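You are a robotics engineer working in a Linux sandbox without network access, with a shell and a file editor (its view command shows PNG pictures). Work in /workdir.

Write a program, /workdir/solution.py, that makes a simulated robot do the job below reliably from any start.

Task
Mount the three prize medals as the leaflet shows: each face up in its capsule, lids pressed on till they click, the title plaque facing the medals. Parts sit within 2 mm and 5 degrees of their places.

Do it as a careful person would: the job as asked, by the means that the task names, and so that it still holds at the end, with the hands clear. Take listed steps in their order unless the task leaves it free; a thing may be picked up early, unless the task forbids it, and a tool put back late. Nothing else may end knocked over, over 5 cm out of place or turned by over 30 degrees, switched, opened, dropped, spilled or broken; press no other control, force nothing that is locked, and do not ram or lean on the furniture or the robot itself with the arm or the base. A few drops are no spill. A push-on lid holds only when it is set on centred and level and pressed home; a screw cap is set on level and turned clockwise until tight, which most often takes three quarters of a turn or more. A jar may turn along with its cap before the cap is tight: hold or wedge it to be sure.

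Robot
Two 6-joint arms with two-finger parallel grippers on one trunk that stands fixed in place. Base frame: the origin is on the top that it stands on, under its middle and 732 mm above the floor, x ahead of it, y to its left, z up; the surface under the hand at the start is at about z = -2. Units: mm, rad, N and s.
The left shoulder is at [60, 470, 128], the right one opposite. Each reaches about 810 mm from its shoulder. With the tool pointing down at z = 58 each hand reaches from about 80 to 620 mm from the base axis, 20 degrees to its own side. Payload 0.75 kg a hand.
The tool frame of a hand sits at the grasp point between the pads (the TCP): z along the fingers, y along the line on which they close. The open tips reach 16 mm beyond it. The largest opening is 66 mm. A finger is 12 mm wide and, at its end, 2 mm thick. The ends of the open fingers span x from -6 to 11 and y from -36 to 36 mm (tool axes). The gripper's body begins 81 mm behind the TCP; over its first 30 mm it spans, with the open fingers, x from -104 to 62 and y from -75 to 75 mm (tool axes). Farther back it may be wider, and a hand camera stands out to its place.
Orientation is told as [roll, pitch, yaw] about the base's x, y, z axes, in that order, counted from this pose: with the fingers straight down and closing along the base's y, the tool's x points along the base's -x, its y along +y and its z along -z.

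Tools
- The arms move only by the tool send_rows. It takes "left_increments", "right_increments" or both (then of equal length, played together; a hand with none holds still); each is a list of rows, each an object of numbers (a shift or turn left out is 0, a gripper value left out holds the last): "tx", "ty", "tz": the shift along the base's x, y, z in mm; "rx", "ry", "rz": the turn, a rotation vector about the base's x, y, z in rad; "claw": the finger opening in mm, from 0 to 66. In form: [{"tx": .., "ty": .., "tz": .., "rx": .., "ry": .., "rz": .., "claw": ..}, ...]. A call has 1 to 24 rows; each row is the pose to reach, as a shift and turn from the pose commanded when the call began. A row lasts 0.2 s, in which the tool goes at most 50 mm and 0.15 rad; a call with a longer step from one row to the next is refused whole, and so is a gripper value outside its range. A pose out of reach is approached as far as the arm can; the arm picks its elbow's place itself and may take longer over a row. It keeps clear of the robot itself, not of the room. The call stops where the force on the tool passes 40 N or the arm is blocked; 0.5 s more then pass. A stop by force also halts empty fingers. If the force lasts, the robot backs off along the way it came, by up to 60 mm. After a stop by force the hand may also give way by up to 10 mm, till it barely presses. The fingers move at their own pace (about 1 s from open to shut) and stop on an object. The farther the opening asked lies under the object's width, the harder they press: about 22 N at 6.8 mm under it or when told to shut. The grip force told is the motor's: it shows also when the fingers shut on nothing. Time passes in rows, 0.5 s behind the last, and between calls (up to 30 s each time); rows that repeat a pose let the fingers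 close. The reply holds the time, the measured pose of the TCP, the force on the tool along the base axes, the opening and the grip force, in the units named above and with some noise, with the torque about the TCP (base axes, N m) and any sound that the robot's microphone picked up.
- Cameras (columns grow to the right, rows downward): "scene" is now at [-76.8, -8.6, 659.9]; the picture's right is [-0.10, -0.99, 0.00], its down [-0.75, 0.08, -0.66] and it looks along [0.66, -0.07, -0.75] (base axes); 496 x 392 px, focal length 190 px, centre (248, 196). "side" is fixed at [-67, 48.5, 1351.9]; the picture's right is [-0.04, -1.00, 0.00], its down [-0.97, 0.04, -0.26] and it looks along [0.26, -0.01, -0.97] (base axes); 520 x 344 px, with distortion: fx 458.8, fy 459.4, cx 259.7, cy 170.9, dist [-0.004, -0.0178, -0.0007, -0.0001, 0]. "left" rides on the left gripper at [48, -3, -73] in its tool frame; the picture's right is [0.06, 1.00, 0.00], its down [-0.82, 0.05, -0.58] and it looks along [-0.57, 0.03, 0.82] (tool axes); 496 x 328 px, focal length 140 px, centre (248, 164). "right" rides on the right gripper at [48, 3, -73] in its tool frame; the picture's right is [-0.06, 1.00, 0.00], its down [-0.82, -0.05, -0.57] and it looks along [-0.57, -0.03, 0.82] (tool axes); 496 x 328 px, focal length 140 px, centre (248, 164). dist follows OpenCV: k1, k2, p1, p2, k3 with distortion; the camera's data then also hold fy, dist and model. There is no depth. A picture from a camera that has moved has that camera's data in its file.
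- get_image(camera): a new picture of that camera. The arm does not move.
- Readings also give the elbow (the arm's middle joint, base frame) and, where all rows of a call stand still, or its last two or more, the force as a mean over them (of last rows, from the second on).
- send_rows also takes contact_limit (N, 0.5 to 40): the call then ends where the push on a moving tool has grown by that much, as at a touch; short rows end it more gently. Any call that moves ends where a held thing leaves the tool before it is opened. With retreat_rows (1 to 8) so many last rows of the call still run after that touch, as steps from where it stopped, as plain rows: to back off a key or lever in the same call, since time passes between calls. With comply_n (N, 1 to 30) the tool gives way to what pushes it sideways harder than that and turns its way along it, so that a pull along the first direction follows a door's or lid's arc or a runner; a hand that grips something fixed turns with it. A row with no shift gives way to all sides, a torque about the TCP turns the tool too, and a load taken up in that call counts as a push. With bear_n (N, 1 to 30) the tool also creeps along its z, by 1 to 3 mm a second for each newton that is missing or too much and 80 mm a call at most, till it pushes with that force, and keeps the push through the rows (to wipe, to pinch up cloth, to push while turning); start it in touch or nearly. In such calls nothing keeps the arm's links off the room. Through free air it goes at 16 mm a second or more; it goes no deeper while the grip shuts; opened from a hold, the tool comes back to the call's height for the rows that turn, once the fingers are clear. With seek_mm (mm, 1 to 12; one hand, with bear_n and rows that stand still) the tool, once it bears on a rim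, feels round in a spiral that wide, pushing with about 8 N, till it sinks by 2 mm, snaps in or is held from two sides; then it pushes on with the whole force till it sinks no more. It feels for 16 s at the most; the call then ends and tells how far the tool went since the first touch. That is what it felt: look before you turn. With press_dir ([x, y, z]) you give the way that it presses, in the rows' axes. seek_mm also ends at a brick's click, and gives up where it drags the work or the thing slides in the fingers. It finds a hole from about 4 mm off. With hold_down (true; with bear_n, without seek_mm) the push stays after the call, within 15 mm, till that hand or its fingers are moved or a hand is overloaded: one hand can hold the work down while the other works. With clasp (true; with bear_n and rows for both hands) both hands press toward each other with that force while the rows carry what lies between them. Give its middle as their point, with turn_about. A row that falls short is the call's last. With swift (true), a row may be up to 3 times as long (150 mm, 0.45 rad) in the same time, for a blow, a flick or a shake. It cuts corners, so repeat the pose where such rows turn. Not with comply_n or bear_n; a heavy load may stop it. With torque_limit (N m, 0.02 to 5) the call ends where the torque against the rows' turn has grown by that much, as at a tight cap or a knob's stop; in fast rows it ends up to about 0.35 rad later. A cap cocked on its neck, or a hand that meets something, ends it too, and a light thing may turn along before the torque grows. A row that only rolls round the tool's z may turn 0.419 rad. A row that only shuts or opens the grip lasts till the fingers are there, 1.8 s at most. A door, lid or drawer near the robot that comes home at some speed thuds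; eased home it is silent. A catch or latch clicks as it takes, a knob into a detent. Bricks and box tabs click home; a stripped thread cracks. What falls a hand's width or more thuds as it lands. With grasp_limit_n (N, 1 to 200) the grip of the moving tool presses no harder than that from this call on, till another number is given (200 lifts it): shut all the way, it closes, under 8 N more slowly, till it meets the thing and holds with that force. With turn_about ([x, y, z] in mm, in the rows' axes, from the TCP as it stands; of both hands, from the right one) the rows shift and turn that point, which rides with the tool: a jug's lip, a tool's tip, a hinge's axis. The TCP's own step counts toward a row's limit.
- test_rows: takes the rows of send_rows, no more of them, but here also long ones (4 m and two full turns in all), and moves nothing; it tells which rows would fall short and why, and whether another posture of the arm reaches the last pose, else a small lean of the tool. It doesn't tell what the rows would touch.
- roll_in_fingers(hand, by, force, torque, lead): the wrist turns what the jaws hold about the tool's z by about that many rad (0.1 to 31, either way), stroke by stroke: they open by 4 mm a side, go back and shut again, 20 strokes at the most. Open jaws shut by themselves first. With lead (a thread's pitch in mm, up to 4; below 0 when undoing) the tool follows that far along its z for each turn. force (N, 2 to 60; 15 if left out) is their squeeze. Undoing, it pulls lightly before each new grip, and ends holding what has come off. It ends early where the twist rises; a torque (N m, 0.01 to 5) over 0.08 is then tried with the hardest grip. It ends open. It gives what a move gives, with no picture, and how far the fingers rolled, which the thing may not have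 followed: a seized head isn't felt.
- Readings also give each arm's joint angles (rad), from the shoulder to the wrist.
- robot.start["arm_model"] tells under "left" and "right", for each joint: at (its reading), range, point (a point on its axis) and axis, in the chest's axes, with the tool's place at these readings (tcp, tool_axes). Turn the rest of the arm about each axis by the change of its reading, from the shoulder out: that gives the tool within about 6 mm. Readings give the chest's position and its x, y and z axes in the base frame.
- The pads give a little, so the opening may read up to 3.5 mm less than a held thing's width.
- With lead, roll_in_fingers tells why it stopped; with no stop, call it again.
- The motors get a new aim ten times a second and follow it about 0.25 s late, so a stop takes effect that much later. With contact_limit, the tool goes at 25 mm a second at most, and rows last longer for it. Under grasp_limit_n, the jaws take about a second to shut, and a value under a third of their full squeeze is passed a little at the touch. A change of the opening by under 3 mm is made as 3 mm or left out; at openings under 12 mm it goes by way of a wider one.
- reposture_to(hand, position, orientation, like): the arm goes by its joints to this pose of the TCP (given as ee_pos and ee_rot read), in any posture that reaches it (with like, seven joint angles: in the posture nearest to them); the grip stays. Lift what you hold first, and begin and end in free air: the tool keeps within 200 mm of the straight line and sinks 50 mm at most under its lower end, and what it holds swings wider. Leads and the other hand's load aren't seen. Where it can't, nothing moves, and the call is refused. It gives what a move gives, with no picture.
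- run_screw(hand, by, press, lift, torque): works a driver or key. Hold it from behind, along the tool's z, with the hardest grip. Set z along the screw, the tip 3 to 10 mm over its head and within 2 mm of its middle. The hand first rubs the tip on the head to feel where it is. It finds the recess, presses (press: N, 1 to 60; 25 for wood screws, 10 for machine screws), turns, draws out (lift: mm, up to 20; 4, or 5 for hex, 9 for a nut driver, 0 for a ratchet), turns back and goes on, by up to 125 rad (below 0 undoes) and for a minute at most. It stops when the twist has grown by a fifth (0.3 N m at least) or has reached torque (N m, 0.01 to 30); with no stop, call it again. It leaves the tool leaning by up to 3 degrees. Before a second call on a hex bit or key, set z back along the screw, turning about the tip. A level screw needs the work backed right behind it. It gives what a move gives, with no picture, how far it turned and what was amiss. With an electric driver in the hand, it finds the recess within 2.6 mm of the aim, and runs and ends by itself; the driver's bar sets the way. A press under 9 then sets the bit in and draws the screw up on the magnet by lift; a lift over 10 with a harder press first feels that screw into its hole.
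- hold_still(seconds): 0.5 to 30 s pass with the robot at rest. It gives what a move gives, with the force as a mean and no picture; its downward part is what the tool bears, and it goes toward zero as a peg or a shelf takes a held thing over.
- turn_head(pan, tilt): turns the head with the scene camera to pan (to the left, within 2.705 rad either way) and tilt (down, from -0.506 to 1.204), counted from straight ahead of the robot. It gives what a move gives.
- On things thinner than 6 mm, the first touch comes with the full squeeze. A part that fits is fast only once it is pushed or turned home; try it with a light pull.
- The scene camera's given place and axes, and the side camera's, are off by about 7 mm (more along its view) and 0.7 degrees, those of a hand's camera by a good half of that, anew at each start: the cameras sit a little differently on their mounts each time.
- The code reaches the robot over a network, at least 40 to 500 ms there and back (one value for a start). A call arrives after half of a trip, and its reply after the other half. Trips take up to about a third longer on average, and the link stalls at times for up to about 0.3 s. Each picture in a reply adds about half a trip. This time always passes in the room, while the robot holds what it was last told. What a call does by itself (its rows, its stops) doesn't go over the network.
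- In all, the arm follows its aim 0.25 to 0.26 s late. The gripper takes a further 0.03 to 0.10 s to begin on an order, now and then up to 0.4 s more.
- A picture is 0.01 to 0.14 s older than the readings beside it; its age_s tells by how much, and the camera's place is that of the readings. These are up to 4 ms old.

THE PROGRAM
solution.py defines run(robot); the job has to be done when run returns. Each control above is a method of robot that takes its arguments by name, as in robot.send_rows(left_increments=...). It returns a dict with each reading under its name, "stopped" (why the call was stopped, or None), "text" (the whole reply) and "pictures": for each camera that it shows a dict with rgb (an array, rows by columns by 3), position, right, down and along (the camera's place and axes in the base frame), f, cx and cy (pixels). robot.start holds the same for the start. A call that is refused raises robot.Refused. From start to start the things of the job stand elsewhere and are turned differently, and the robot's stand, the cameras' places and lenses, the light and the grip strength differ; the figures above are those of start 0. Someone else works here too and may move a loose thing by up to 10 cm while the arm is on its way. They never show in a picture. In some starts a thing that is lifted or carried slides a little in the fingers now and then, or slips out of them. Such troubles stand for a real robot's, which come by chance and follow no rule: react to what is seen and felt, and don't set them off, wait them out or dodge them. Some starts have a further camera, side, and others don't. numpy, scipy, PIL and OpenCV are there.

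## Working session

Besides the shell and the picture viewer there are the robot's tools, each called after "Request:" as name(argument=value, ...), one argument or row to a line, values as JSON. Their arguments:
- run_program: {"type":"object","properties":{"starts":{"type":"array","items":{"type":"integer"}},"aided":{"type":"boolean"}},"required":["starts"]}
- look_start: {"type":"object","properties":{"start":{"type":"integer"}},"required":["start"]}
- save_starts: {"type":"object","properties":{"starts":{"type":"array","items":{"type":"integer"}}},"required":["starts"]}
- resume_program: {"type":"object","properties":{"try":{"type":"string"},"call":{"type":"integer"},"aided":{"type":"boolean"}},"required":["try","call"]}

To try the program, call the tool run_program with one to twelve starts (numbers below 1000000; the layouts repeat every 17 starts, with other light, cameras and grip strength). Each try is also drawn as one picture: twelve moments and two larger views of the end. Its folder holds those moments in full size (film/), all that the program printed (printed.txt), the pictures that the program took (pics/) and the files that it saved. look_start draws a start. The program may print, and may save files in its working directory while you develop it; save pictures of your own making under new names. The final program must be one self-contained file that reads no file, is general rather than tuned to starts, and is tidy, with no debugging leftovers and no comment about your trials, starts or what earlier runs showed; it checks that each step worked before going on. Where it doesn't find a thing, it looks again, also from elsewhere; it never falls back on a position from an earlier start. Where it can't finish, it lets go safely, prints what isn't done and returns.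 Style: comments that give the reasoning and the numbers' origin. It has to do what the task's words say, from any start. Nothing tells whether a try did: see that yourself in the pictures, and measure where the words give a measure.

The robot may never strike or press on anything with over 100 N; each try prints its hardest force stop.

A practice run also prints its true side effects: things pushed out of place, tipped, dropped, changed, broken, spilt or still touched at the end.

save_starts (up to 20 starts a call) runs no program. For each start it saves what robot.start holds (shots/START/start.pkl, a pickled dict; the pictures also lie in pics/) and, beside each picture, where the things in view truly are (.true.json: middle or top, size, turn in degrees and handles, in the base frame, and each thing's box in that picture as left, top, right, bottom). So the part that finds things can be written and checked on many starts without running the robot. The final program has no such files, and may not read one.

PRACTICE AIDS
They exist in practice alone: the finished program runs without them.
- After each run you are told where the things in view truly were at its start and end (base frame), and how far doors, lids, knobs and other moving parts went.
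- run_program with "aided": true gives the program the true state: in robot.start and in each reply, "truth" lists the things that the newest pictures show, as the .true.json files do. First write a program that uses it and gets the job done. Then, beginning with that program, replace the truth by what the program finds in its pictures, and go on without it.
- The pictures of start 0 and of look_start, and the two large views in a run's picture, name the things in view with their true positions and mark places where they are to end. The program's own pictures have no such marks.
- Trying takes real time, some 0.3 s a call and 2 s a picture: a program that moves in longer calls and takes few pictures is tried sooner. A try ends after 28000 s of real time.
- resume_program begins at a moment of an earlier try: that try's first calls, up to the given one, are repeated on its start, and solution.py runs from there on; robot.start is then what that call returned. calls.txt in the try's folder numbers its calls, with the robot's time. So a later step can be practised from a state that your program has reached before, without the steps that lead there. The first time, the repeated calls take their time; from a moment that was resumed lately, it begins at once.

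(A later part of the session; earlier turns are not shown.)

```bash
cd /workdir && sed -n 60,123p p1_geom.py; sed -n 1,250p p2_vision.py
```

```text
def wrap(angle):
    return (angle + np.pi) % (2 * np.pi) - np.pi


def tilt(a):
    return np.arccos(min(a[2, 2], 1.0))


def heading(a):
    return np.arctan2(a[1, 0] - a[0, 1], a[0, 0] + a[1, 1])


def level(position, yaw=0.0):
    return pose(turn(yaw * UP), position)


class Kinematics:
    """The arm's joint model as robot.start gives it (its third joint is a dummy)."""

    JOINTS = [0, 1, 3, 4, 5, 6]

    def __init__(self, start, side):
        model, chest = start["arm_model"][side], np.array(start["chest position"])
        self.zero = np.array(model["at"])[self.JOINTS]
        self.limits = np.array(model["range"])[self.JOINTS]
        self.points = np.array(model["point"])[self.JOINTS] + chest
        self.axes = unit(np.array(model["axis"])[self.JOINTS])
        self.tool = pose(turn(turn_vector(np.array(model["tool_axes"]).T)), model["tcp"] + chest)

    def chain(self, q):
        """The tool's pose, and a point on each joint's axis and its direction."""
        link, points, axes = np.eye(4), [], []
        for point, axis, angle in zip(self.points, self.axes, q - self.zero):
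            points.append(apply(link, point))
            axes.append(link[:3, :3] @ axis)
            rotation = turn(axis * angle)
            link = link @ pose(rotation, point - rotation @ point)
        return link @ self.tool, np.array(points), np.array(axes)

    def forward(self, q):
        return self.chain(q)[0]

    def jacobian(self, q):
        tool, points, axes = self.chain(q)
        return tool, np.vstack([np.cross(axes, tool[:3, 3] - points).T, axes.T])

    def posture(self, target):
        """Rough joint angles for a pose with the tool about down: elbow up, wrist unflipped."""
        way = target[:3, 3] - self.points[0]
        swing = np.arctan2(way[1], way[0])
        twist = wrap(heading(target @ pose(DOWN)) - swing)
        return np.array([swing * np.sign(self.axes[0, 2]), 0.3, 1.8, 0, 1.0, twist * np.sign(self.axes[5, 2])])

    def inverse(self, target, q):
        """Joint angles near q for a pose, or None where there are none."""
        for _ in range(40):
            tool, jacobian = self.jacobian(q)
            step = np.linalg.lstsq(jacobian, gap(tool, target), rcond=None)[0]
            q = q + step * min(1.0, 0.3 / (abs(step).max() + 1e-12))
            if abs(step).max() < 1e-6:
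                return q
        return None


# Weights on log R, G, B that rise across an edge toward the named side. Differences
# of logarithms do not depend on exposure or colour cast.
BLUE, VIOLET, GREEN, GOLD = (-0.5, -0.5, 1.0), (0.3, -1.3, 1.0), (-1.0, 1.0, 0.0), (1.0, 0.0, -0.7)
RED, YELLOW, GREY = (0.9, -0.6, 0.0), (0.3, 0.5, -0.8), (-1.0, 0.4, 0.7)
LIGHT, DIM, DARK = (0.3, 0.2, 0.5), (-0.3, -0.2, -0.5), (-0.3, -0.4, -0.3)


class View:
    """A picture, and its camera's pose in the frame in which things are sought."""

    def __init__(self, picture):
        self.rgb = picture["rgb"].astype(np.float32)
        self.f = picture["f"]
        self.centre = np.array([picture["cx"], picture["cy"]]) - 0.5
        axes = np.array([picture["right"], picture["down"], picture["along"]]).T
        self.camera = pose(turn(turn_vector(axes)), picture["position"])
        self.clear = np.zeros(self.rgb.shape[:2], np.uint8)
        self.clear[3:-3, 3:-3] = 1

    def pixels(self, points):
        """Pixels of points that are given in the camera's frame."""
        return self.centre + self.f * points[..., :2] / np.maximum(points[..., 2:], 1.0)

    def project(self, points):
        return self.pixels(apply(inv(self.camera), points))

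    def sample(self, pixels, image=None, order=1):
        image = self.rgb if image is None else image
        grid = pixels.reshape(len(pixels), -1, 2).astype(np.float32)
        values = cv2.remap(image, grid, None, order, borderMode=cv2.BORDER_REPLICATE)
        return values.reshape(pixels.shape[:-1] + image.shape[2:])

    def sees(self, pixels):
        return self.sample(np.clip(pixels, -9, 9999), self.clear, cv2.INTER_NEAREST) > 0

    def hide(self, pixels, margin=3):
        """Mark the convex hull of these pixels as covered."""
        hull = cv2.convexHull(np.clip(pixels, -3000, 3000).round().astype(np.int32))
        cv2.fillConvexPoly(self.clear, hull, 0)
        cv2.polylines(self.clear, [hull], True, 0, 2 * margin)

    def find_edges(self, pixels, normals, signals, reach):
        """Offset along each normal of the best rising edge within reach, and its strength."""
        steps = np.arange(-reach - 3, reach + 3.01, 0.25)
        colours = self.sample(pixels[:, None] + normals[:, None] * steps[:, None], order=cv2.INTER_CUBIC)
        slope = gaussian_filter1d(colours, 2.5, axis=1, order=1) * 4
        rise = (slope / (gaussian_filter1d(np.maximum(colours, 0), 6, axis=1) + 10) * signals[:, None]).sum(2)
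        peaks = np.zeros_like(rise)
        peaks[:, 1:-1] = (rise[:, 1:-1] > rise[:, :-2]) & (rise[:, 1:-1] >= rise[:, 2:])
        score = rise * peaks * np.maximum(1 - 0.6 * (steps / reach) ** 2, 0) * (abs(steps) <= reach)
        best, rows = np.clip(score.argmax(1), 8, len(steps) - 9), np.arange(len(pixels))
        # The log signal picks the edge but leans to its darker side. The centre of the
        # plain colour slope within two pixels does not.
        window = best[:, None] + np.arange(-8, 9)
        change = np.maximum((slope[rows[:, None], window] * slope[rows, best][:, None]).sum(2), 0)
        change = np.maximum(change - 0.4 * change.max(1, keepdims=True), 0) + 1e-9
        return (steps[window] * change).sum(1) / change.sum(1), np.maximum(score[rows, best], 0)


# An outline is an array with a row for each point: position, tangent and the signal
# that is higher on the tangent's left, as seen from the camera.
def line(a, b, signal, count):
    a, b = np.array(a, float), np.array(b, float)
    along = (np.arange(count)[:, None] + 0.5) / count
    return np.hstack([a + (b - a) * along, np.tile(np.r_[unit(b - a), signal], (count, 1))])


def ring(count):
    angles = np.arange(count) * 2 * np.pi / count
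    return np.c_[np.cos(angles), np.sin(angles), np.zeros(count)]


def rectangle(x0, x1, y0, y1, near_z, far_z, eye, signal, counts):
    """A block's outline: at near_z where its side faces the eye, else at far_z."""
    corners = np.array([(x0, y0, 0), (x1, y0, 0), (x1, y1, 0), (x0, y1, 0)], float)
    rows = np.vstack([line(a, b, signal, count)
                      for a, b, count in zip(corners, np.roll(corners, -1, 0), counts * 2)])
    rows[:, 2] = np.where(((eye - rows[:, :3]) * np.cross(rows[:, 3:6], UP)).sum(1) > 0, near_z, far_z)
    return rows


def circle(centre, radius, near_z, far_z, eye, signal, count=48):
    """A cylinder's outline: at near_z where its outside faces the eye, else at far_z."""
    out = ring(count)
    points = np.r_[centre, 0] + radius * out
    points[:, 2] = np.where(((eye - points) * out).sum(1) > 0, near_z, far_z)
    return np.hstack([points, np.cross(UP, out), np.tile(signal, (count, 1))])


class Fit:
    """Gauss-Newton fit of outlines to the edges in pictures.

    Each term is (view, outline, place): outline(eye) gives the rows as seen from the
    eye, place(x) their pose in the camera's frame for the parameters x. prior is the
    covariance of x about zero, and reaches are the shrinking search widths in pixels.
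    """

    SIGMA = 0.5  # px; neighbouring points share their errors, so over twice the scatter
    WEAKEST = 0.025  # an edge's least rise in log intensity per pixel

    def __init__(self, terms, prior, reaches, start=0.0):
        self.x, self.covariance = np.zeros(len(prior)) + start, prior
        information = inv(prior)
        for reach in reaches:
            rows = [self.linearise(*term, reach) for term in terms]
            jacobian, offset, strength = (np.concatenate(column) for column in zip(*rows))
            found, step = strength > self.WEAKEST, np.zeros(len(self.x))
            for width in np.array([1, 0.5, 0.25, 0.25]) * max(reach, 2.4):
                weight = found / (1 + ((offset - jacobian @ step) / width) ** 2) ** 2
                weighted = jacobian.T * weight / max(self.SIGMA, reach / 5) ** 2
                self.covariance = inv(information + weighted @ jacobian)
                step = self.covariance @ (weighted @ offset - information @ self.x)
            self.x = self.x + step
        good = found & (abs(offset - jacobian @ step) < 0.8)
        self.good = np.split(good, np.cumsum([len(row[1]) for row in rows])[:-1])
        self.hits, self.share = int(good.sum()), good.sum() / max(len(good), 12)
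        self.strength = float((np.minimum(strength, 0.2) * good).sum() / max(len(good), 12))

    def linearise(self, view, outline, place, reach):
        placed = place(self.x)
        rows = outline(inv(placed)[:3, 3])
        points = apply(placed, rows[:, :3])
        visible = view.sees(view.pixels(points)) & (points[:, 2] > 15)
        if not visible.any():
            return np.zeros((0, len(self.x))), np.zeros(0), np.zeros(0)
        rows = rows[visible]
        pixels = view.pixels(points[visible])
        tangents = unit(view.pixels(apply(placed, rows[:, :3] + 0.1 * rows[:, 3:6])) - pixels)
        normals = np.c_[tangents[:, 1], -tangents[:, 0]]
        jacobian = [((view.pixels(apply(place(self.x + d), rows[:, :3])) - pixels) * normals).sum(1)
                    for d in np.eye(len(self.x)) * 1e-5]
        return (np.array(jacobian).T * 1e5, *view.find_edges(pixels, normals, rows[:, 6:], reach))


# Sizes in mm, in the stand's frame: its origin lies on the board under the stand's
# middle, x points to the slot, y to the left. They were measured from close pictures.
BOARD, STAND = (-79.0, 168.5, -309.0, 309.0), (-50.0, 50.0, -118.0, 118.0)
FELT, SLOT_FRAME, RACK = (-46.3, 27.3, -114.5, 114.5), (32.0, 45.6, -48.8, 48.8), (124.0, 142.0, 183.0, 247.0)
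TABLE_Z, PEG_Z, RACK_Z, FLOOR_Z, FELT_Z, SLOT_Z = -14.0, 9.0, 10.0, 16.0, 21.3, 26.0
SOCKETS = {"small": (-10.4, 76.0), "large": (-10.4, 0.0), "medium": (-10.4, -78.0)}
SOCKET_RADII = {"small": 19.6, "large": 26.6, "medium": 23.1}
SLOT, PEGS, PEG_RADIUS = (38.8, 0.0), ((110.0, -90.0, 0), (110.0, 0.0, 0), (110.0, 95.0, 0)), 7.5
FOAM = 11.7  # from a cup's underside to the foam that its medal lies on
PITCH = 2.5
PLACES = np.mgrid[-240:240:PITCH, -420:420:PITCH, 0:1][..., 0].transpose(1, 2, 0)  # where parts are sought


def inside(box, points):
    return (points[..., 0] > box[0]) & (points[..., 0] < box[1]) & (points[..., 1] > box[2]) & (points[..., 1] < box[3])


def ground(points):
    """The height of table, board, peg or stand under the points."""
    pegs = [norm((points - peg)[..., :2], axis=-1) < PEG_RADIUS for peg in PEGS]
    return np.select(pegs + [inside(box, points) for box in (SLOT_FRAME, FELT, STAND, BOARD)],
                     [PEG_Z] * 3 + [SLOT_Z, FELT_Z, FLOOR_Z, 0.0], TABLE_Z)


def stand_outline(eye):
    sockets = [circle(SOCKETS[size], SOCKET_RADII[size], FELT_Z, FLOOR_Z, eye, -np.array(BLUE), 36)
               for size in SOCKETS]
    return np.vstack([rectangle(*FELT, FLOOR_Z, FELT_Z, eye, BLUE, (16, 38))] + sockets)


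def crisp_outline(eye):
    """The stand's outline without the felt's sides where they face the eye: shadow and slot blur their foot.

    Where the felt hides the narrow wooden rim, it shows against the board, whose own edge is as much bluer inside.
    """
    rows = stand_outline(eye)
    facing = ((eye - rows[:, :3]) * np.cross(rows[:, 3:6], UP)).sum(1) / (eye[2] - FELT_Z)
    back, sockets = rows[:, 0] == FELT[1], rows[:, 8] < 0
    rows[(facing < -0.7) & ~back & ~sockets, 6:] = VIOLET
    return rows[(facing < np.where(back, 0.0, 0.2)) | sockets]


def board_outline(eye):
    return rectangle(*BOARD, 0, 0, eye, GREEN, (16, 40))


def finger_outline(width):
    """Outer edge, end and inner edge of both fingers in the tool's frame."""
    edges = [((13.5, 12.65, -10), (8.42, 2.74, 14), 14), ((7.5, 0, 15.5), (-1, 0, 15.5), 7),
             ((-1.98, 0.04, 14), (-10.88, 2.57, -10), 14)]
    rows = []
    for a, b, count in edges:
        a, b = np.add(a, (0, width / 2, 0)), np.add(b, (0, width / 2, 0))
        rows += [line(a, b, DARK, count), line(b * (1, -1, 1), a * (1, -1, 1), DARK, count)]
    return np.vstack(rows)


def find_stand(view):
    """The stand's pose in the base frame from the scene camera, and the share of edges found."""
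    def place(x):
        return pose(turn((0, 0, x[3])), x[:3] + (300, 0, 10))

    terms = [(view, outline, lambda x: inv(view.camera) @ place(x)) for outline in (stand_outline, board_outline)]
    fits = [Fit(terms, np.diag([300, 300, 8, 0.3]) ** 2, (10, 6, 4, 2), (x, y, 0, 0))
            for x in range(-120, 121, 40) for y in range(-200, 201, 50)]
    best = max(fits, key=lambda fit: fit.hits)
    return place(best.x), best.share


class Part:
    """Something to be mounted. Its pose is that of the middle of its underside."""

    def __init__(self, kind, size, radius, height):
        self.kind, self.size, self.name = kind, size, f"{size} {kind}"
        self.radius, self.height = radius, height
        self.pose, self.missed_at = None, []
        self.handled = self.fell = self.seated = False  # fell: it has left the fingers and was not seen since
        self.face_down, self.flips = False, 0
        self.askew = False  # it leans, or has shifted in the fingers, in a way that cannot be measured

    def lose(self):
        """It is not where it was thought to be."""
        self.missed_at.append(self.pose[:2, 3])
        self.pose = None

    def misses(self, placed):
        """How often it was sought there in vain."""
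        return sum(norm(place - placed[:2, 3]) < 12 for place in self.missed_at)

    def fit(self, views, guess, sigma, reaches, yaw=0.0, pivot=(0, 0, 0)):
        """Fit the outline near a guessed pose; sigma is in the part's axes, turned by yaw and set at pivot."""
        terms = [(view, lambda eye: self.outline(eye, guess), lambda x, seen=inv(view.camera) @ guess: seen @ nudge(x))
                 for view in views]
        spread = np.kron(np.eye(2), turn(yaw * UP)) * sigma
        spread[:3, 3:] = np.cross(pivot, spread[3:, 3:].T).T
        fit = Fit(terms, spread @ spread.T, reaches)
        fit.pose = guess @ nudge(fit.x)
        return fit

    def worth(self, eyes):
        """How much a view counts: the nearer the more, but little from under 30 degrees, where the outlines merge."""
        return (250 / norm(eyes, axis=-1) * np.clip(4 * unit(eyes)[..., 2] - 1.4, 0.2, 1)) ** 2

    def match(self, views, poses):
        """A quick score for each of many poses: how much the outline stands out from its sides."""
        total, weights = np.zeros(len(poses)), np.full(len(poses), 0.15)
        for view in views:
            distance, image = norm(poses[:, :3, 3] - view.camera[:3, 3], axis=1), np.log(view.rgb + 10)
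            for chunk in np.array_split(np.arange(len(poses)), len(poses) // 4000 + 1):
                framed = (abs(view.project(poses[chunk, :3, 3]) - view.centre) < view.centre).all(1)
                chunk = chunk[framed & (distance[chunk] < 420)]
                if not len(chunk):
                    continue
                rotations, places = poses[chunk, :3, :3], poses[chunk, :3, 3]
                eyes = np.einsum("nij,ni->nj", rotations, view.camera[:3, 3] - places)
                on, off = self.probes(eyes)
```

```bash
cd /workdir && ./mk.sh && mkdir -p old/v14 && cp p?_*.py old/v14/ && tail -5 solution.py && df -h . | tail -1 && du -sh runs && cat mk.sh fin.py res.py
```

```text
    try: _run(R)
    except Exception: note(traceback.format_exc()); print(traceback.format_exc()[-600:])
    note('END real', time.time() - t0, 'cpu', time.process_time())
    pickle.dump(dict(start=robot.start, calls=R.calls), open('log.pkl', 'wb'))
    for i in range(0, len(NOTES), 60): pickle.dump(NOTES[i:i + 60], open('views%02d.pkl' % (i // 60), 'wb'))
/dev/vda        252G   17G   65G  20% /
14G	runs
cat p1_geom.py p2_vision.py p3_arm.py p4_job.py "$@" rec.py > solution.py
# builds the final solution.py (no dev hooks)
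import re
s='\n\n'.join(open(f).read().strip('\n')+'\n' for f in ('p1_geom.py','p2_vision.py','p3_arm.py','p4_job.py'))
s=''.join(l for l in s.splitlines(True) if not l.rstrip().endswith('#D'))
open('solution.py','w').write(s)
for i,l in enumerate(s.split('\n'),1):
    if len(l)>120: print(i,len(l),l.strip())
print(len(s.split('\n')),'lines'); compile(s,'s','exec'); assert not re.search(r'\b(note|keep|versus)\(',s)
# python3 res.py RUN : end state per start, from the logged truth (aided runs)
import sys,glob,pickle,numpy as np
for f in sorted(glob.glob('runs/%s_*/log.pkl'%sys.argv[1]),key=lambda f:int(f.split('start')[1].split('/')[0])):
    d=pickle.load(open(f,'rb')); T={}; T0={}
    for r in [d['start']]+[c[2] for c in d['calls']]:
        for t in r.get('truth') or []: T[t['name']]=t; T0.setdefault(t['name'],t)
    N=open(f[:-7]+'notes.txt').read().split('\n'); o=[f.split('/')[1][4:],'%dc'%len(d['calls'])]
    if T:
        y0=T0['title plaque']['yaw']; z0=T0['gold prize medal']['centre'][2]-11.4
        for s,m in (('large','gold'),('small','bronze'),('medium','silver')):
            c,me,l=T[s+' capsule cup'],T[m+' prize medal'],T[s+' capsule lid']
            o.append('%s z%.0f/%.0f/%.0f t%d/%d/%d y%+d |'%(s[0],c['centre'][2]-z0-8.5,me['centre'][2]-z0-2.4,l['centre'][2]-z0-4.5,c['tilt'],me['tilt'],l['tilt'],(me['yaw']-y0+180)%360-180))
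        p=T['title plaque']; o.append('P z%.0f t%d y%+d'%(p['centre'][2]-z0-16,p['tilt'],p['yaw']-y0))
    print(*o)
    for l in N:
        if 'TROUBLE' in l or 'HOPELESS' in l or 'Error' in l: print('      ',l.replace("Trouble('",'').replace('the arm stopped: stopped in ','')[:100])
```

Request:
run_program(
  starts=[264,265,266,267,268,269,270,271,272,273,274,275],
  aided=true,
)

```text
start 264: the program ran to its end; ended at 615 s after 413 calls; force stops 0; side effects: none; picture: runs/043_start264/film.png
truly, at the start (base frame, mm): small capsule cup middle [183.0, 197.0, 14.0], turned 136.0 degrees; bronze prize medal middle [348.0, -84.0, 17.0], turned -89.0 degrees; large capsule cup middle [232.0, 111.0, 14.0], turned 7.0 degrees; gold prize medal middle [350.0, -174.0, 17.0], turned -89.0 degrees; medium capsule cup middle [283.0, 196.0, 14.0], turned 112.0 degrees; silver prize medal middle [347.0, 11.0, 17.0], turned -89.0 degrees; title plaque middle [368.0, 132.0, 21.0], turned -89.0 degrees; small capsule lid middle [356.0, -247.0, 10.0], turned 125.0 degrees; large capsule lid middle [210.0, -414.0, 4.0], turned 170.0 degrees; medium capsule lid middle [296.0, -374.0, 10.0], turned -173.0 degrees; postage printer print key middle [540.0, -446.0, 121.0], slid to -0.0 (shut 0.0, open 3.0); postage printer middle [553.0, -445.0, 54.0], turned -89.0 degrees; numbering press knob middle [278.0, -660.0, 66.0], turned to -0.0 degrees (shut 0.0, open 18.0); sleeve heat sealer bar middle [552.0, 265.0, 88.0], turned to -0.0 degrees (shut 0.0, open 24.0); library seal press lever middle [241.0, 478.0, 124.0], turned to -0.0 degrees (shut 0.0, open 26.0); picture postcard middle [698.0, -313.0, 300.0], turned -89.0 degrees
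truly, at the end (base frame, mm): small capsule cup middle [226.0, -10.0, 30.0], turned 133.0 degrees; bronze prize medal middle [226.0, -10.0, 35.0], turned -89.0 degrees; large capsule cup middle [228.0, -86.0, 30.0], turned 1.0 degrees; gold prize medal middle [228.0, -87.0, 35.0], turned -88.0 degrees; medium capsule cup middle [229.0, -164.0, 30.0], turned 54.0 degrees; silver prize medal middle [229.0, -163.0, 35.0], turned -88.0 degrees; title plaque middle [277.0, -84.0, 37.0], turned -89.0 degrees; small capsule lid middle [226.0, -10.0, 36.0], turned 145.0 degrees; large capsule lid middle [228.0, -86.0, 36.0], turned -117.0 degrees; medium capsule lid middle [229.0, -164.0, 36.0], turned -133.0 degrees; library seal press lever middle [241.0, 478.0, 124.0], turned to -0.0 degrees (shut 0.0, open 26.0); library seal press seal die middle [267.0, 484.0, 50.0], slid to -0.0 (shut 0.0, open 16.0); library seal press middle [267.0, 484.0, 41.0], turned -77.0 degrees; postage printer print key middle [540.0, -446.0, 121.0], slid to -0.0 (shut 0.0, open 3.0); coin counting bank zero key middle [475.0, 548.0, 71.0], slid to -0.0 (shut 0.0, open 3.0); numbering press knob middle [278.0, -660.0, 66.0], turned to -0.0 degrees (shut 0.0, open 18.0)
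truly, parts that move: postage printer print key slides from 0 (shut) to 3 (open) mm: -0 at the start, -0 to -0 on the way, -0 at the end; numbering press knob turns from 0 (shut) to 18 (open) degrees: -0 at the start, -0 to -0 on the way, -0 at the end; sleeve heat sealer bar turns from 0 (shut) to 24 (open) degrees: -0 at the start, -0 to -0 on the way, -0 at the end; library seal press lever turns from 0 (shut) to 26 (open) degrees: -0 at the start, -0 to -0 on the way, -0 at the end; library seal press seal die slides from 0 (shut) to 16 (open) mm: -0 at the start, -0 to -0 on the way, -0 at the end; coin counting bank zero key slides from 0 (shut) to 3 (open) mm: -0 at the start, -0 to -0 on the way, -0 at the end; desk right top drawer slides from 0 (shut) to 360 (open) mm: 50.6 at the start, 50.6 to 50.6 on the way, 50.6 at the end
All three medals and the plaque are mounted.

start 265: the program ran to its end; ended at 775 s after 426 calls; force stops 0; side effects: none; picture: runs/043_start265/film.png
truly, at the start (base frame, mm): small capsule cup middle [249.0, 387.0, 22.0], turned 82.0 degrees; bronze prize medal middle [372.0, 84.0, 25.0], turned -88.0 degrees; large capsule cup middle [211.0, 243.0, 22.0], turned 112.0 degrees; gold prize medal middle [376.0, -6.0, 25.0], turned -88.0 degrees; medium capsule cup middle [322.0, 411.0, 15.0], turned -175.0 degrees; silver prize medal middle [369.0, 179.0, 25.0], turned -88.0 degrees; title plaque middle [387.0, 300.0, 29.0], turned -88.0 degrees; small capsule lid middle [367.0, -105.0, 18.0], turned -51.0 degrees; large capsule lid middle [242.0, -220.0, 18.0], turned -170.0 degrees; medium capsule lid middle [185.0, -103.0, 16.0], turned 69.0 degrees; numbering press knob middle [315.0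, -493.0, 74.0], turned to -0.0 degrees (shut 0.0, open 18.0); numbering press middle [319.0, -493.0, 42.0], turned -88.0 degrees; postcard bundle middle [617.0, -497.0, 54.0], turned -107.0 degrees; postcard bundle middle [606.0, -487.0, 32.0], turned -81.0 degrees; postage printer print key middle [573.0, -273.0, 130.0], slid to -0.0 (shut 0.0, open 3.0); postcard bundle middle [611.0, -492.0, 10.0], turned -98.0 degrees
truly, at the end (base frame, mm): small capsule cup middle [249.0, 156.0, 38.0], turned 48.0 degrees; bronze prize medal middle [249.0, 157.0, 43.0], turned -86.0 degrees; large capsule cup middle [252.0, 80.0, 38.0], turned 102.0 degrees; gold prize medal middle [252.0, 79.0, 43.0], turned -88.0 degrees; medium capsule cup middle [255.0, 2.0, 38.0], turned 92.0 degrees; silver prize medal middle [254.0, 2.0, 43.0], turned -87.0 degrees; title plaque middle [301.0, 81.0, 45.0], turned -88.0 degrees; small capsule lid middle [249.0, 156.0, 45.0], turned 4.0 degrees; large capsule lid middle [252.0, 80.0, 45.0], turned -155.0 degrees; medium capsule lid middle [255.0, 2.0, 45.0], turned -10.0 degrees; numbering press knob middle [315.0, -493.0, 74.0], turned to -0.0 degrees (shut 0.0, open 18.0); numbering press middle [319.0, -493.0, 42.0], turned -88.0 degrees; library seal press lever middle [249.0, 655.0, 132.0], turned to -0.0 degrees (shut 0.0, open 26.0); library seal press seal die middle [276.0, 656.0, 58.0], slid to -0.0 (shut 0.0, open 16.0); sleeve heat sealer bar middle [568.0, 437.0, 96.0], turned to -0.0 degrees (shut 0.0, open 24.0); library seal press middle [276.0, 656.0, 49.0], turned -88.0 degrees
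truly, parts that move: numbering press knob turns from 0 (shut) to 18 (open) degrees: -0 at the start, -0 to -0 on the way, -0 at the end; postage printer print key slides from 0 (shut) to 3 (open) mm: -0 at the start, -0 to -0 on the way, -0 at the end; library seal press lever turns from 0 (shut) to 26 (open) degrees: -0 at the start, -0 to -0 on the way, -0 at the end; library seal press seal die slides from 0 (shut) to 16 (open) mm: -0 at the start, -0 to -0 on the way, -0 at the end; sleeve heat sealer bar turns from 0 (shut) to 24 (open) degrees: -0 at the start, -0 to -0 on the way, -0 at the end; desk right top drawer slides from 0 (shut) to 360 (open) mm: 0 at the start, 0 to 0 on the way, 0 at the end
All three medals and the plaque are mounted.

start 266: the program ran to its end; ended at 632 s after 388 calls; force stops 0; side effects: none; picture: runs/043_start266/film.png
truly, at the start (base frame, mm): small capsule cup middle [223.0, 310.0, 21.0], turned 29.0 degrees; bronze prize medal middle [376.0, -9.0, 24.0], turned -96.0 degrees; large capsule cup middle [269.0, 226.0, 21.0], turned -37.0 degrees; gold prize medal middle [367.0, -98.0, 24.0], turned -96.0 degrees; medium capsule cup middle [381.0, 292.0, 21.0], turned 25.0 degrees; silver prize medal middle [385.0, 86.0, 24.0], turned -96.0 degrees; title plaque middle [420.0, 203.0, 28.0], turned -96.0 degrees; small capsule lid middle [360.0, -231.0, 17.0], turned 71.0 degrees; large capsule lid middle [141.0, -258.0, 11.0], turned -126.0 degrees; medium capsule lid middle [224.0, -167.0, 17.0], turned -96.0 degrees; postage printer print key middle [525.0, -390.0, 128.0], slid to -0.0 (shut 0.0, open 3.0); numbering press knob middle [239.0, -573.0, 73.0], turned to -0.0 degrees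 (shut 0.0, open 18.0); postage printer middle [537.0, -391.0, 61.0], turned -96.0 degrees; postcard bundle middle [539.0, -618.0, 53.0], turned -115.0 degrees; postcard bundle middle [529.0, -607.0, 31.0], turned -89.0 degrees; numbering press middle [243.0, -573.0, 41.0], turned -96.0 degrees
truly, at the end (base frame, mm): small capsule cup middle [263.0, 79.0, 37.0], turned 19.0 degrees; bronze prize medal middle [263.0, 78.0, 42.0], turned -96.0 degrees; large capsule cup middle [256.0, 3.0, 37.0], turned -52.0 degrees; gold prize medal middle [255.0, 3.0, 42.0], turned -95.0 degrees; medium capsule cup middle [248.0, -74.0, 37.0], turned -30.0 degrees; silver prize medal middle [248.0, -74.0, 42.0], turned -97.0 degrees; title plaque middle [305.0, -1.0, 44.0], turned -95.0 degrees; small capsule lid middle [263.0, 79.0, 43.0], turned 107.0 degrees; large capsule lid middle [256.0, 3.0, 43.0], turned -169.0 degrees; medium capsule lid middle [248.0, -74.0, 43.0], turned -92.0 degrees; library seal press lever middle [332.0, 574.0, 131.0], turned to -0.0 degrees (shut 0.0, open 26.0); numbering press knob middle [239.0, -573.0, 73.0], turned to -0.0 degrees (shut 0.0, open 18.0); library seal press seal die middle [359.0, 571.0, 57.0], slid to -0.0 (shut 0.0, open 16.0); postage printer print key middle [525.0, -390.0, 128.0], slid to -0.0 (shut 0.0, open 3.0); numbering press middle [243.0, -573.0, 41.0], turned -96.0 degrees; library seal press middle [359.0, 571.0, 48.0], turned -96.0 degrees
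truly, parts that move: postage printer print key slides from 0 (shut) to 3 (open) mm: -0 at the start, -0 to -0 on the way, -0 at the end; numbering press knob turns from 0 (shut) to 18 (open) degrees: -0 at the start, -0 to -0 on the way, -0 at the end; library seal press lever turns from 0 (shut) to 26 (open) degrees: -0 at the start, -0 to -0 on the way, -0 at the end; library seal press seal die slides from 0 (shut) to 16 (open) mm: -0 at the start, -0 to -0 on the way, -0 at the end; sleeve heat sealer bar turns from 0 (shut) to 24 (open) degrees: -0 at the start, -0 to -0 on the way, -0 at the end; desk right top drawer slides from 0 (shut) to 360 (open) mm: 0 at the start, 0 to 0 on the way, 0 at the end
All three medals and the plaque are mounted.

start 267: the program ran to its end; ended at 688 s after 430 calls; force stops 0; side effects: none; picture: runs/043_start267/film.png
truly, at the start (base frame, mm): small capsule cup middle [180.0, 273.0, 8.0], turned 28.0 degrees; bronze prize medal middle [352.0, -71.0, 25.0], turned -95.0 degrees; large capsule cup middle [315.0, 251.0, 19.0], turned -45.0 degrees; gold prize medal middle [345.0, -160.0, 25.0], turned -95.0 degrees; medium capsule cup middle [327.0, 161.0, 22.0], turned -59.0 degrees; silver prize medal middle [360.0, 24.0, 25.0], turned -95.0 degrees; title plaque middle [393.0, 142.0, 29.0], turned -95.0 degrees; small capsule lid middle [324.0, -307.0, 18.0], turned 79.0 degrees; large capsule lid middle [144.0, -329.0, 18.0], turned -40.0 degrees; medium capsule lid middle [239.0, -227.0, 18.0], turned 80.0 degrees; medal board middle [287.0, -65.0, 11.0], turned -95.0 degrees; medal stand middle [243.0, -61.0, 26.0], turned -95.0 degrees; sleeve heat sealer bar middle [590.0, 256.0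, 96.0], turned to -0.0 degrees (shut 0.0, open 24.0); library seal press lever middle [299.0, 511.0, 132.0], turned to -0.0 degrees (shut 0.0, open 26.0); sleeve heat sealer middle [579.0, 257.0, 37.0], turned -95.0 degrees; medal leaflet middle [563.0, -157.0, 132.0], turned -95.0 degrees
truly, at the end (base frame, mm): small capsule cup middle [238.0, 15.0, 38.0], turned 22.0 degrees; bronze prize medal middle [238.0, 14.0, 43.0], turned -95.0 degrees; large capsule cup middle [232.0, -61.0, 38.0], turned -164.0 degrees; gold prize medal middle [231.0, -62.0, 43.0], turned -95.0 degrees; medium capsule cup middle [225.0, -139.0, 38.0], turned -131.0 degrees; silver prize medal middle [225.0, -139.0, 43.0], turned -94.0 degrees; title plaque middle [281.0, -64.0, 45.0], turned -95.0 degrees; small capsule lid middle [238.0, 15.0, 44.0], turned 120.0 degrees; large capsule lid middle [232.0, -61.0, 44.0], turned -34.0 degrees; medium capsule lid middle [225.0, -139.0, 44.0], turned 86.0 degrees; library seal press lever middle [299.0, 511.0, 132.0], turned to -0.0 degrees (shut 0.0, open 26.0); library seal press seal die middle [326.0, 509.0, 58.0], slid to -0.0 (shut 0.0, open 16.0); library seal press middle [326.0, 509.0, 49.0], turned -95.0 degrees; postage printer print key middle [507.0, -450.0, 129.0], slid to -0.0 (shut 0.0, open 3.0); numbering press knob middle [224.0, -637.0, 74.0], turned to -0.0 degrees (shut 0.0, open 18.0); postage printer middle [520.0, -451.0, 62.0], turned -95.0 degrees
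truly, parts that move: sleeve heat sealer bar turns from 0 (shut) to 24 (open) degrees: -0 at the start, -0 to -0 on the way, -0 at the end; library seal press lever turns from 0 (shut) to 26 (open) degrees: -0 at the start, -0 to -0 on the way, -0 at the end; library seal press seal die slides from 0 (shut) to 16 (open) mm: -0 at the start, -0 to -0 on the way, -0 at the end; postage printer print key slides from 0 (shut) to 3 (open) mm: -0 at the start, -0 to -0 on the way, -0 at the end; numbering press knob turns from 0 (shut) to 18 (open) degrees: -0 at the start, -0 to -0 on the way, -0 at the end; hole punch lever turns from 0 (shut) to 20 (open) degrees: -0 at the start, -0 to -0 on the way, -0 at the end; desk right top drawer slides from 0 (shut) to 360 (open) mm: 0 at the start, 0 to 0 on the way, 0 at the end
All three medals and the plaque are mounted.

start 268: the program ran to its end; ended at 813 s after 403 calls; force stops 0; side effects: none; picture: runs/043_start268/film.png
truly, at the start (base frame, mm): small capsule cup middle [264.0, 352.0, 20.0], turned 69.0 degrees; bronze prize medal middle [360.0, 43.0, 23.0], turned -93.0 degrees; large capsule cup middle [295.0, 254.0, 20.0], turned 69.0 degrees; gold prize medal middle [356.0, -47.0, 23.0], turned -93.0 degrees; medium capsule cup middle [341.0, 323.0, 20.0], turned 4.0 degrees; silver prize medal middle [365.0, 138.0, 23.0], turned -93.0 degrees; title plaque middle [394.0, 257.0, 27.0], turned -93.0 degrees; small capsule lid middle [291.0, -136.0, 16.0], turned -139.0 degrees; large capsule lid middle [225.0, -246.0, 16.0], turned 147.0 degrees; medium capsule lid middle [217.0, -122.0, 16.0], turned -93.0 degrees; numbering press knob middle [251.0, -527.0, 72.0], turned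 to -0.0 degrees (shut 0.0, open 18.0); postage printer print key middle [528.0, -331.0, 127.0], slid to -0.0 (shut 0.0, open 3.0); postcard bundle middle [552.0, -557.0, 52.0], turned -112.0 degrees; postcard bundle middle [542.0, -547.0, 30.0], turned -86.0 degrees; numbering press middle [255.0, -527.0, 40.0], turned -93.0 degrees; postage printer middle [540.0, -331.0, 60.0], turned -93.0 degrees
truly, at the end (base frame, mm): small capsule cup middle [243.0, 126.0, 36.0], turned 39.0 degrees; bronze prize medal middle [243.0, 127.0, 41.0], turned -93.0 degrees; large capsule cup middle [239.0, 50.0, 36.0], turned 47.0 degrees; gold prize medal middle [238.0, 49.0, 41.0], turned -93.0 degrees; medium capsule cup middle [236.0, -28.0, 36.0], turned -39.0 degrees; silver prize medal middle [235.0, -27.0, 41.0], turned -94.0 degrees; title plaque middle [289.0, 48.0, 43.0], turned -93.0 degrees; small capsule lid middle [243.0, 126.0, 42.0], turned -59.0 degrees; large capsule lid middle [239.0, 50.0, 42.0], turned -167.0 degrees; medium capsule lid middle [236.0, -28.0, 42.0], turned -91.0 degrees; numbering press knob middle [251.0, -527.0, 72.0], turned to -0.0 degrees (shut 0.0, open 18.0); library seal press lever middle [288.0, 622.0, 130.0], turned to -0.0 degrees (shut 0.0, open 26.0); numbering press middle [255.0, -527.0, 40.0], turned -93.0 degrees; library seal press seal die middle [315.0, 621.0, 56.0], slid to -0.0 (shut 0.0, open 16.0); postage printer print key middle [528.0, -331.0, 127.0], slid to -0.0 (shut 0.0, open 3.0); library seal press middle [315.0, 621.0, 47.0], turned -93.0 degrees
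truly, parts that move: numbering press knob turns from 0 (shut) to 18 (open) degrees: -0 at the start, -0 to -0 on the way, -0 at the end; postage printer print key slides from 0 (shut) to 3 (open) mm: -0 at the start, -0 to -0 on the way, -0 at the end; library seal press lever turns from 0 (shut) to 26 (open) degrees: -0 at the start, -0 to -0 on the way, -0 at the end; library seal press seal die slides from 0 (shut) to 16 (open) mm: -0 at the start, -0 to -0 on the way, -0 at the end; sleeve heat sealer bar turns from 0 (shut) to 24 (open) degrees: -0 at the start, -0 to -0 on the way, -0 at the end; desk right top drawer slides from 0 (shut) to 360 (open) mm: 0 at the start, 0 to 0 on the way, 0 at the end
All three medals and the plaque are mounted.

start 269: the program ran to its end; ended at 699 s after 408 calls; force stops 0; side effects: none; picture: runs/043_start269/film.png
truly, at the start (base frame, mm): small capsule cup middle [174.0, 216.0, 14.0], turned 161.0 degrees; bronze prize medal middle [347.0, -70.0, 24.0], turned -97.0 degrees; large capsule cup middle [263.0, 111.0, 21.0], turned 1.0 degrees; gold prize medal middle [336.0, -159.0, 24.0], turned -97.0 degrees; medium capsule cup middle [389.0, 230.0, 21.0], turned -109.0 degrees; silver prize medal middle [358.0, 24.0, 24.0], turned -97.0 degrees; title plaque middle [394.0, 141.0, 28.0], turned -97.0 degrees; small capsule lid middle [289.0, -238.0, 17.0], turned 53.0 degrees; large capsule lid middle [139.0, -255.0, 17.0], turned 18.0 degrees; medium capsule lid middle [279.0, -318.0, 17.0], turned -127.0 degrees; medal board middle [282.0, -62.0, 10.0], turned -97.0 degrees; medal stand middle [237.0, -57.0, 25.0], turned -97.0 degrees; library seal press lever middle [313.0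, 513.0, 131.0], turned to -0.0 degrees (shut 0.0, open 26.0); medal leaflet middle [556.0, -102.0, 131.0], turned -94.0 degrees; library seal press seal die middle [339.0, 510.0, 57.0], slid to -0.0 (shut 0.0, open 16.0); sleeve heat sealer bar middle [594.0, 249.0, 94.0], turned to -0.0 degrees (shut 0.0, open 24.0)
truly, at the end (base frame, mm): small capsule cup middle [235.0, 20.0, 37.0], turned -143.0 degrees; bronze prize medal middle [235.0, 19.0, 42.0], turned -96.0 degrees; large capsule cup middle [227.0, -57.0, 37.0], turned -10.0 degrees; gold prize medal middle [226.0, -57.0, 42.0], turned -97.0 degrees; medium capsule cup middle [218.0, -134.0, 37.0], turned -172.0 degrees; silver prize medal middle [218.0, -134.0, 42.0], turned -96.0 degrees; title plaque middle [276.0, -61.0, 44.0], turned -97.0 degrees; small capsule lid middle [235.0, 20.0, 43.0], turned 80.0 degrees; large capsule lid middle [227.0, -57.0, 43.0], turned 16.0 degrees; medium capsule lid middle [218.0, -134.0, 43.0], turned -101.0 degrees; library seal press lever middle [313.0, 513.0, 131.0], turned to -0.0 degrees (shut 0.0, open 26.0); library seal press seal die middle [339.0, 510.0, 57.0], slid to -0.0 (shut 0.0, open 16.0); postage printer print key middle [489.0, -454.0, 128.0], slid to -0.0 (shut 0.0, open 3.0); library seal press middle [339.0, 510.0, 48.0], turned -97.0 degrees; numbering press knob middle [201.0, -632.0, 73.0], turned to -0.0 degrees (shut 0.0, open 18.0); postage printer middle [502.0, -455.0, 61.0], turned -97.0 degrees
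truly, parts that move: library seal press lever turns from 0 (shut) to 26 (open) degrees: -0 at the start, -0 to -0 on the way, -0 at the end; library seal press seal die slides from 0 (shut) to 16 (open) mm: -0 at the start, -0 to -0 on the way, -0 at the end; sleeve heat sealer bar turns from 0 (shut) to 24 (open) degrees: -0 at the start, -0 to -0 on the way, -0 at the end; postage printer print key slides from 0 (shut) to 3 (open) mm: -0 at the start, -0 to -0 on the way, -0 at the end; numbering press knob turns from 0 (shut) to 18 (open) degrees: -0 at the start, -0 to -0 on the way, -0 at the end; hole punch lever turns from 0 (shut) to 20 (open) degrees: -0 at the start, -0 to -0 on the way, -0 at the end; desk right top drawer slides from 0 (shut) to 360 (open) mm: 0 at the start, 0 to 0 on the way, 0 at the end
All three medals and the plaque are mounted.

start 270: the program ran to its end; ended at 918 s after 570 calls; force stops 0; side effects: none; picture: runs/043_start270/film.png
truly, at the start (base frame, mm): small capsule cup middle [399.0, 243.0, 18.0], turned -88.0 degrees; bronze prize medal middle [351.0, -71.0, 25.0], turned -96.0 degrees; large capsule cup middle [280.0, 95.0, 22.0], turned 82.0 degrees; gold prize medal middle [341.0, -161.0, 25.0], turned -96.0 degrees; medium capsule cup middle [322.0, 176.0, 22.0], turned 71.0 degrees; silver prize medal middle [361.0, 23.0, 25.0], turned -96.0 degrees; title plaque middle [398.0, 140.0, 30.0], turned -96.0 degrees; small capsule lid middle [326.0, -252.0, 18.0], turned -71.0 degrees; large capsule lid middle [148.0, -344.0, 18.0], turned 174.0 degrees; medium capsule lid middle [324.0, -365.0, 18.0], turned 56.0 degrees; medal stand middle [242.0, -59.0, 27.0], turned -96.0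 degrees; medal board middle [286.0, -64.0, 12.0], turned -96.0 degrees; medal leaflet middle [528.0, -125.0, 132.0], turned -95.0 degrees; sleeve heat sealer bar middle [597.0, 248.0, 96.0], turned to -0.0 degrees (shut 0.0, open 24.0); sleeve heat sealer middle [587.0, 250.0, 38.0], turned -96.0 degrees; picture postcard middle [687.0, -174.0, 308.0], turned -96.0 degrees
truly, at the end (base frame, mm): small capsule cup middle [239.0, 18.0, 38.0], turned 156.0 degrees; bronze prize medal middle [239.0, 19.0, 44.0], turned -96.0 degrees; large capsule cup middle [230.0, -57.0, 38.0], turned 70.0 degrees; gold prize medal middle [231.0, -57.0, 44.0], turned -97.0 degrees; medium capsule cup middle [223.0, -134.0, 38.0], turned 24.0 degrees; silver prize medal middle [222.0, -134.0, 44.0], turned -96.0 degrees; title plaque middle [280.0, -62.0, 46.0], turned -96.0 degrees; small capsule lid middle [239.0, 18.0, 45.0], turned -36.0 degrees; large capsule lid middle [230.0, -57.0, 45.0], turned -157.0 degrees; medium capsule lid middle [223.0, -134.0, 45.0], turned 77.0 degrees; library seal press lever middle [314.0, 511.0, 132.0], turned to -0.0 degrees (shut 0.0, open 26.0); library seal press seal die middle [341.0, 508.0, 58.0], slid to -0.0 (shut 0.0, open 16.0); postage printer print key middle [495.0, -455.0, 130.0], slid to -0.0 (shut 0.0, open 3.0); library seal press middle [341.0, 508.0, 50.0], turned -96.0 degrees; numbering press knob middle [207.0, -634.0, 75.0], turned to -0.0 degrees (shut 0.0, open 18.0); postage printer middle [507.0, -456.0, 62.0], turned -96.0 degrees
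truly, parts that move: sleeve heat sealer bar turns from 0 (shut) to 24 (open) degrees: -0 at the start, -0 to -0 on the way, -0 at the end; library seal press lever turns from 0 (shut) to 26 (open) degrees: -0 at the start, -0 to -0 on the way, -0 at the end; library seal press seal die slides from 0 (shut) to 16 (open) mm: -0 at the start, -0 to -0 on the way, -0 at the end; postage printer print key slides from 0 (shut) to 3 (open) mm: -0 at the start, -0 to -0 on the way, -0 at the end; numbering press knob turns from 0 (shut) to 18 (open) degrees: -0 at the start, -0 to -0 on the way, -0 at the end; hole punch lever turns from 0 (shut) to 20 (open) degrees: -0 at the start, -0 to -0 on the way, -0 at the end; desk right top drawer slides from 0 (shut) to 360 (open) mm: 30.3 at the start, 30.3 to 30.3 on the way, 30.3 at the end
All three medals and the plaque are mounted.

start 271: the program ran to its end; ended at 833 s after 428 calls; force stops 0; side effects: none; picture: runs/043_start271/film.png
truly, at the start (base frame, mm): small capsule cup middle [146.0, 311.0, 14.0], turned -157.0 degrees; bronze prize medal middle [374.0, 68.0, 21.0], turned -83.0 degrees; large capsule cup middle [245.0, 244.0, 18.0], turned 100.0 degrees; gold prize medal middle [385.0, -21.0, 21.0], turned -83.0 degrees; medium capsule cup middle [295.0, 364.0, 18.0], turned -118.0 degrees; silver prize medal middle [363.0, 163.0, 21.0], turned -83.0 degrees; title plaque middle [372.0, 284.0, 26.0], turned -83.0 degrees; small capsule lid middle [390.0, -177.0, 14.0], turned 45.0 degrees; large capsule lid middle [243.0, -228.0, 14.0], turned 119.0 degrees; medium capsule lid middle [310.0, -124.0, 14.0], turned 99.0 degrees; medal stand middle [265.0, 55.0, 23.0],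 turned -83.0 degrees; medal board middle [310.0, 60.0, 8.0], turned -83.0 degrees; medal leaflet middle [551.0, 84.0, 128.0], turned -82.0 degrees; library seal press lever middle [205.0, 627.0, 128.0], turned to -0.0 degrees (shut 0.0, open 26.0); sleeve heat sealer bar middle [541.0, 436.0, 92.0], turned to -0.0 degrees (shut 0.0, open 24.0); library seal press seal die middle [232.0, 630.0, 55.0], slid to -0.0 (shut 0.0, open 16.0)
truly, at the end (base frame, mm): small capsule cup middle [245.0, 130.0, 34.0], turned 172.0 degrees; bronze prize medal middle [245.0, 130.0, 40.0], turned -85.0 degrees; large capsule cup middle [255.0, 53.0, 34.0], turned 82.0 degrees; gold prize medal middle [256.0, 54.0, 40.0], turned -82.0 degrees; medium capsule cup middle [264.0, -23.0, 34.0], turned -161.0 degrees; silver prize medal middle [264.0, -23.0, 40.0], turned -82.0 degrees; title plaque middle [304.0, 59.0, 42.0], turned -83.0 degrees; small capsule lid middle [245.0, 130.0, 41.0], turned 106.0 degrees; large capsule lid middle [255.0, 53.0, 41.0], turned 131.0 degrees; medium capsule lid middle [264.0, -23.0, 41.0], turned 110.0 degrees; numbering press knob middle [363.0, -512.0, 71.0], turned to -0.0 degrees (shut 0.0, open 18.0); library seal press lever middle [205.0, 627.0, 128.0], turned to -0.0 degrees (shut 0.0, open 26.0); numbering press middle [367.0, -512.0, 39.0], turned -83.0 degrees; library seal press seal die middle [232.0, 630.0, 55.0], slid to -0.0 (shut 0.0, open 16.0); sleeve heat sealer bar middle [541.0, 436.0, 92.0], turned to -0.0 degrees (shut 0.0, open 24.0); library seal press middle [232.0, 630.0, 46.0], turned -83.0 degrees
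truly, parts that move: library seal press lever turns from 0 (shut) to 26 (open) degrees: -0 at the start, -0 to -0 on the way, -0 at the end; sleeve heat sealer bar turns from 0 (shut) to 24 (open) degrees: -0 at the start, -0 to -0 on the way, -0 at the end; library seal press seal die slides from 0 (shut) to 16 (open) mm: -0 at the start, -0 to -0 on the way, -0 at the end; numbering press knob turns from 0 (shut) to 18 (open) degrees: -0 at the start, -0 to -0 on the way, -0 at the end; postage printer print key slides from 0 (shut) to 3 (open) mm: -0 at the start, -0 to -0 on the way, -0 at the end; desk right top drawer slides from 0 (shut) to 360 (open) mm: 0 at the start, 0 to 0 on the way, 0 at the end
All three medals and the plaque are mounted.

start 272: the program ran to its end; ended at 711 s after 390 calls; force stops 0; side effects: none; picture: runs/043_start272/film.png
truly, at the start (base frame, mm): small capsule cup middle [248.0, 296.0, 20.0], turned -15.0 degrees; bronze prize medal middle [383.0, 2.0, 23.0], turned -96.0 degrees; large capsule cup middle [267.0, 190.0, 20.0], turned -96.0 degrees; gold prize medal middle [374.0, -87.0, 23.0], turned -96.0 degrees; medium capsule cup middle [316.0, 295.0, 20.0], turned -161.0 degrees; silver prize medal middle [393.0, 97.0, 23.0], turned -96.0 degrees; title plaque middle [428.0, 214.0, 28.0], turned -96.0 degrees; small capsule lid middle [381.0, -193.0, 16.0], turned 84.0 degrees; large capsule lid middle [161.0, -301.0, 10.0], turned -45.0 degrees; medium capsule lid middle [169.0, -154.0, 13.0], turned -169.0 degrees; medal stand middle [274.0, 13.0, 25.0], turned -96.0 degrees; medal board middle [319.0, 9.0, 10.0], turned -96.0 degrees; medal leaflet middle [584.0, -15.0, 130.0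], turned -100.0 degrees; library seal press lever middle [342.0, 585.0, 130.0], turned to -0.0 degrees (shut 0.0, open 26.0); library seal press seal die middle [369.0, 582.0, 56.0], slid to -0.0 (shut 0.0, open 16.0); sleeve heat sealer bar middle [627.0, 324.0, 94.0], turned to -0.0 degrees (shut 0.0, open 24.0)
truly, at the end (base frame, mm): small capsule cup middle [271.0, 91.0, 36.0], turned -28.0 degrees; bronze prize medal middle [271.0, 92.0, 42.0], turned -94.0 degrees; large capsule cup middle [263.0, 15.0, 36.0], turned -109.0 degrees; gold prize medal middle [263.0, 15.0, 42.0], turned -95.0 degrees; medium capsule cup middle [255.0, -63.0, 36.0], turned 165.0 degrees; silver prize medal middle [255.0, -63.0, 42.0], turned -96.0 degrees; title plaque middle [312.0, 10.0, 44.0], turned -96.0 degrees; small capsule lid middle [271.0, 91.0, 43.0], turned 113.0 degrees; large capsule lid middle [263.0, 15.0, 43.0], turned -37.0 degrees; medium capsule lid middle [255.0, -63.0, 43.0], turned 123.0 degrees; library seal press lever middle [342.0, 585.0, 130.0], turned to -0.0 degrees (shut 0.0, open 26.0); numbering press knob middle [244.0, -562.0, 73.0], turned to -0.0 degrees (shut 0.0, open 18.0); library seal press seal die middle [369.0, 582.0, 56.0], slid to -0.0 (shut 0.0, open 16.0); numbering press middle [248.0, -562.0, 41.0], turned -96.0 degrees; postage printer print key middle [531.0, -380.0, 128.0], slid to -0.0 (shut 0.0, open 3.0); library seal press middle [369.0, 582.0, 48.0], turned -96.0 degrees
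truly, parts that move: library seal press lever turns from 0 (shut) to 26 (open) degrees: -0 at the start, -0 to -0 on the way, -0 at the end; library seal press seal die slides from 0 (shut) to 16 (open) mm: -0 at the start, -0 to -0 on the way, -0 at the end; sleeve heat sealer bar turns from 0 (shut) to 24 (open) degrees: -0 at the start, -0 to -0 on the way, -0 at the end; numbering press knob turns from 0 (shut) to 18 (open) degrees: -0 at the start, -0 to -0 on the way, -0 at the end; postage printer print key slides from 0 (shut) to 3 (open) mm: -0 at the start, -0 to -0 on the way, -0 at the end; desk right top drawer slides from 0 (shut) to 360 (open) mm: 0 at the start, 0 to 0 on the way, 0 at the end
All three medals and the plaque are mounted.

start 273: the program ran to its end; ended at 779 s after 505 calls; force stops 0; side effects: none; picture: runs/043_start273/film.png
truly, at the start (base frame, mm): small capsule cup middle [173.0, 211.0, 6.0], turned -27.0 degrees; bronze prize medal middle [371.0, -68.0, 16.0], turned -92.0 degrees; large capsule cup middle [331.0, 191.0, 13.0], turned -10.0 degrees; gold prize medal middle [368.0, -158.0, 16.0], turned -92.0 degrees; medium capsule cup middle [253.0, 256.0, 9.0], turned -89.0 degrees; silver prize medal middle [374.0, 27.0, 16.0], turned -92.0 degrees; title plaque middle [401.0, 146.0, 21.0], turned -92.0 degrees; small capsule lid middle [332.0, -234.0, 9.0], turned 131.0 degrees; large capsule lid middle [204.0, -383.0, 6.0], turned 56.0 degrees; medium capsule lid middle [170.0, -241.0, 7.0], turned 43.0 degrees; postage printer print key middle [546.0, -439.0, 121.0], slid to -0.0 (shut 0.0, open 3.0); postage printer middle [558.0, -439.0, 53.0], turned -92.0 degrees; numbering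 press knob middle [273.0, -640.0, 66.0], turned to -0.0 degrees (shut 0.0, open 18.0); sleeve heat sealer bar middle [591.0, 270.0, 87.0], turned to -0.0 degrees (shut 0.0, open 24.0); numbering press middle [277.0, -640.0, 34.0], turned -92.0 degrees; library seal press lever middle [288.0, 510.0, 124.0], turned to -0.0 degrees (shut 0.0, open 26.0)
truly, at the end (base frame, mm): small capsule cup middle [253.0, 12.0, 29.0], turned 32.0 degrees; bronze prize medal middle [252.0, 11.0, 35.0], turned -92.0 degrees; large capsule cup middle [250.0, -64.0, 29.0], turned -8.0 degrees; gold prize medal middle [250.0, -65.0, 35.0], turned -91.0 degrees; medium capsule cup middle [248.0, -141.0, 29.0], turned -89.0 degrees; silver prize medal middle [249.0, -142.0, 35.0], turned -93.0 degrees; title plaque middle [300.0, -65.0, 37.0], turned -92.0 degrees; small capsule lid middle [253.0, 12.0, 36.0], turned 156.0 degrees; large capsule lid middle [250.0, -64.0, 36.0], turned 60.0 degrees; medium capsule lid middle [248.0, -141.0, 36.0], turned -16.0 degrees; library seal press lever middle [288.0, 510.0, 124.0], turned to -0.0 degrees (shut 0.0, open 26.0); library seal press seal die middle [315.0, 509.0, 50.0], slid to -0.0 (shut 0.0, open 16.0); library seal press middle [315.0, 509.0, 41.0], turned -92.0 degrees; numbering press knob middle [273.0, -640.0, 66.0], turned to -0.0 degrees (shut 0.0, open 18.0); postage printer print key middle [546.0, -439.0, 121.0], slid to -0.0 (shut 0.0, open 3.0); coin counting bank zero key middle [527.0, 557.0, 71.0], slid to -0.0 (shut 0.0, open 3.0)
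truly, parts that move: postage printer print key slides from 0 (shut) to 3 (open) mm: -0 at the start, -0 to -0 on the way, -0 at the end; numbering press knob turns from 0 (shut) to 18 (open) degrees: -0 at the start, -0 to -0 on the way, -0 at the end; sleeve heat sealer bar turns from 0 (shut) to 24 (open) degrees: -0 at the start, -0 to -0 on the way, -0 at the end; library seal press lever turns from 0 (shut) to 26 (open) degrees: -0 at the start, -0 to -0 on the way, -0 at the end; library seal press seal die slides from 0 (shut) to 16 (open) mm: -0 at the start, -0 to -0 on the way, -0 at the end; coin counting bank zero key slides from 0 (shut) to 3 (open) mm: -0 at the start, -0 to -0 on the way, -0 at the end; desk right top drawer slides from 0 (shut) to 360 (open) mm: 0 at the start, 0 to 0 on the way, 0 at the end
All three medals and the plaque are mounted.

start 274: the program ran to its end; ended at 876 s after 551 calls; force stops 0; side effects: none; picture: runs/043_start274/film.png
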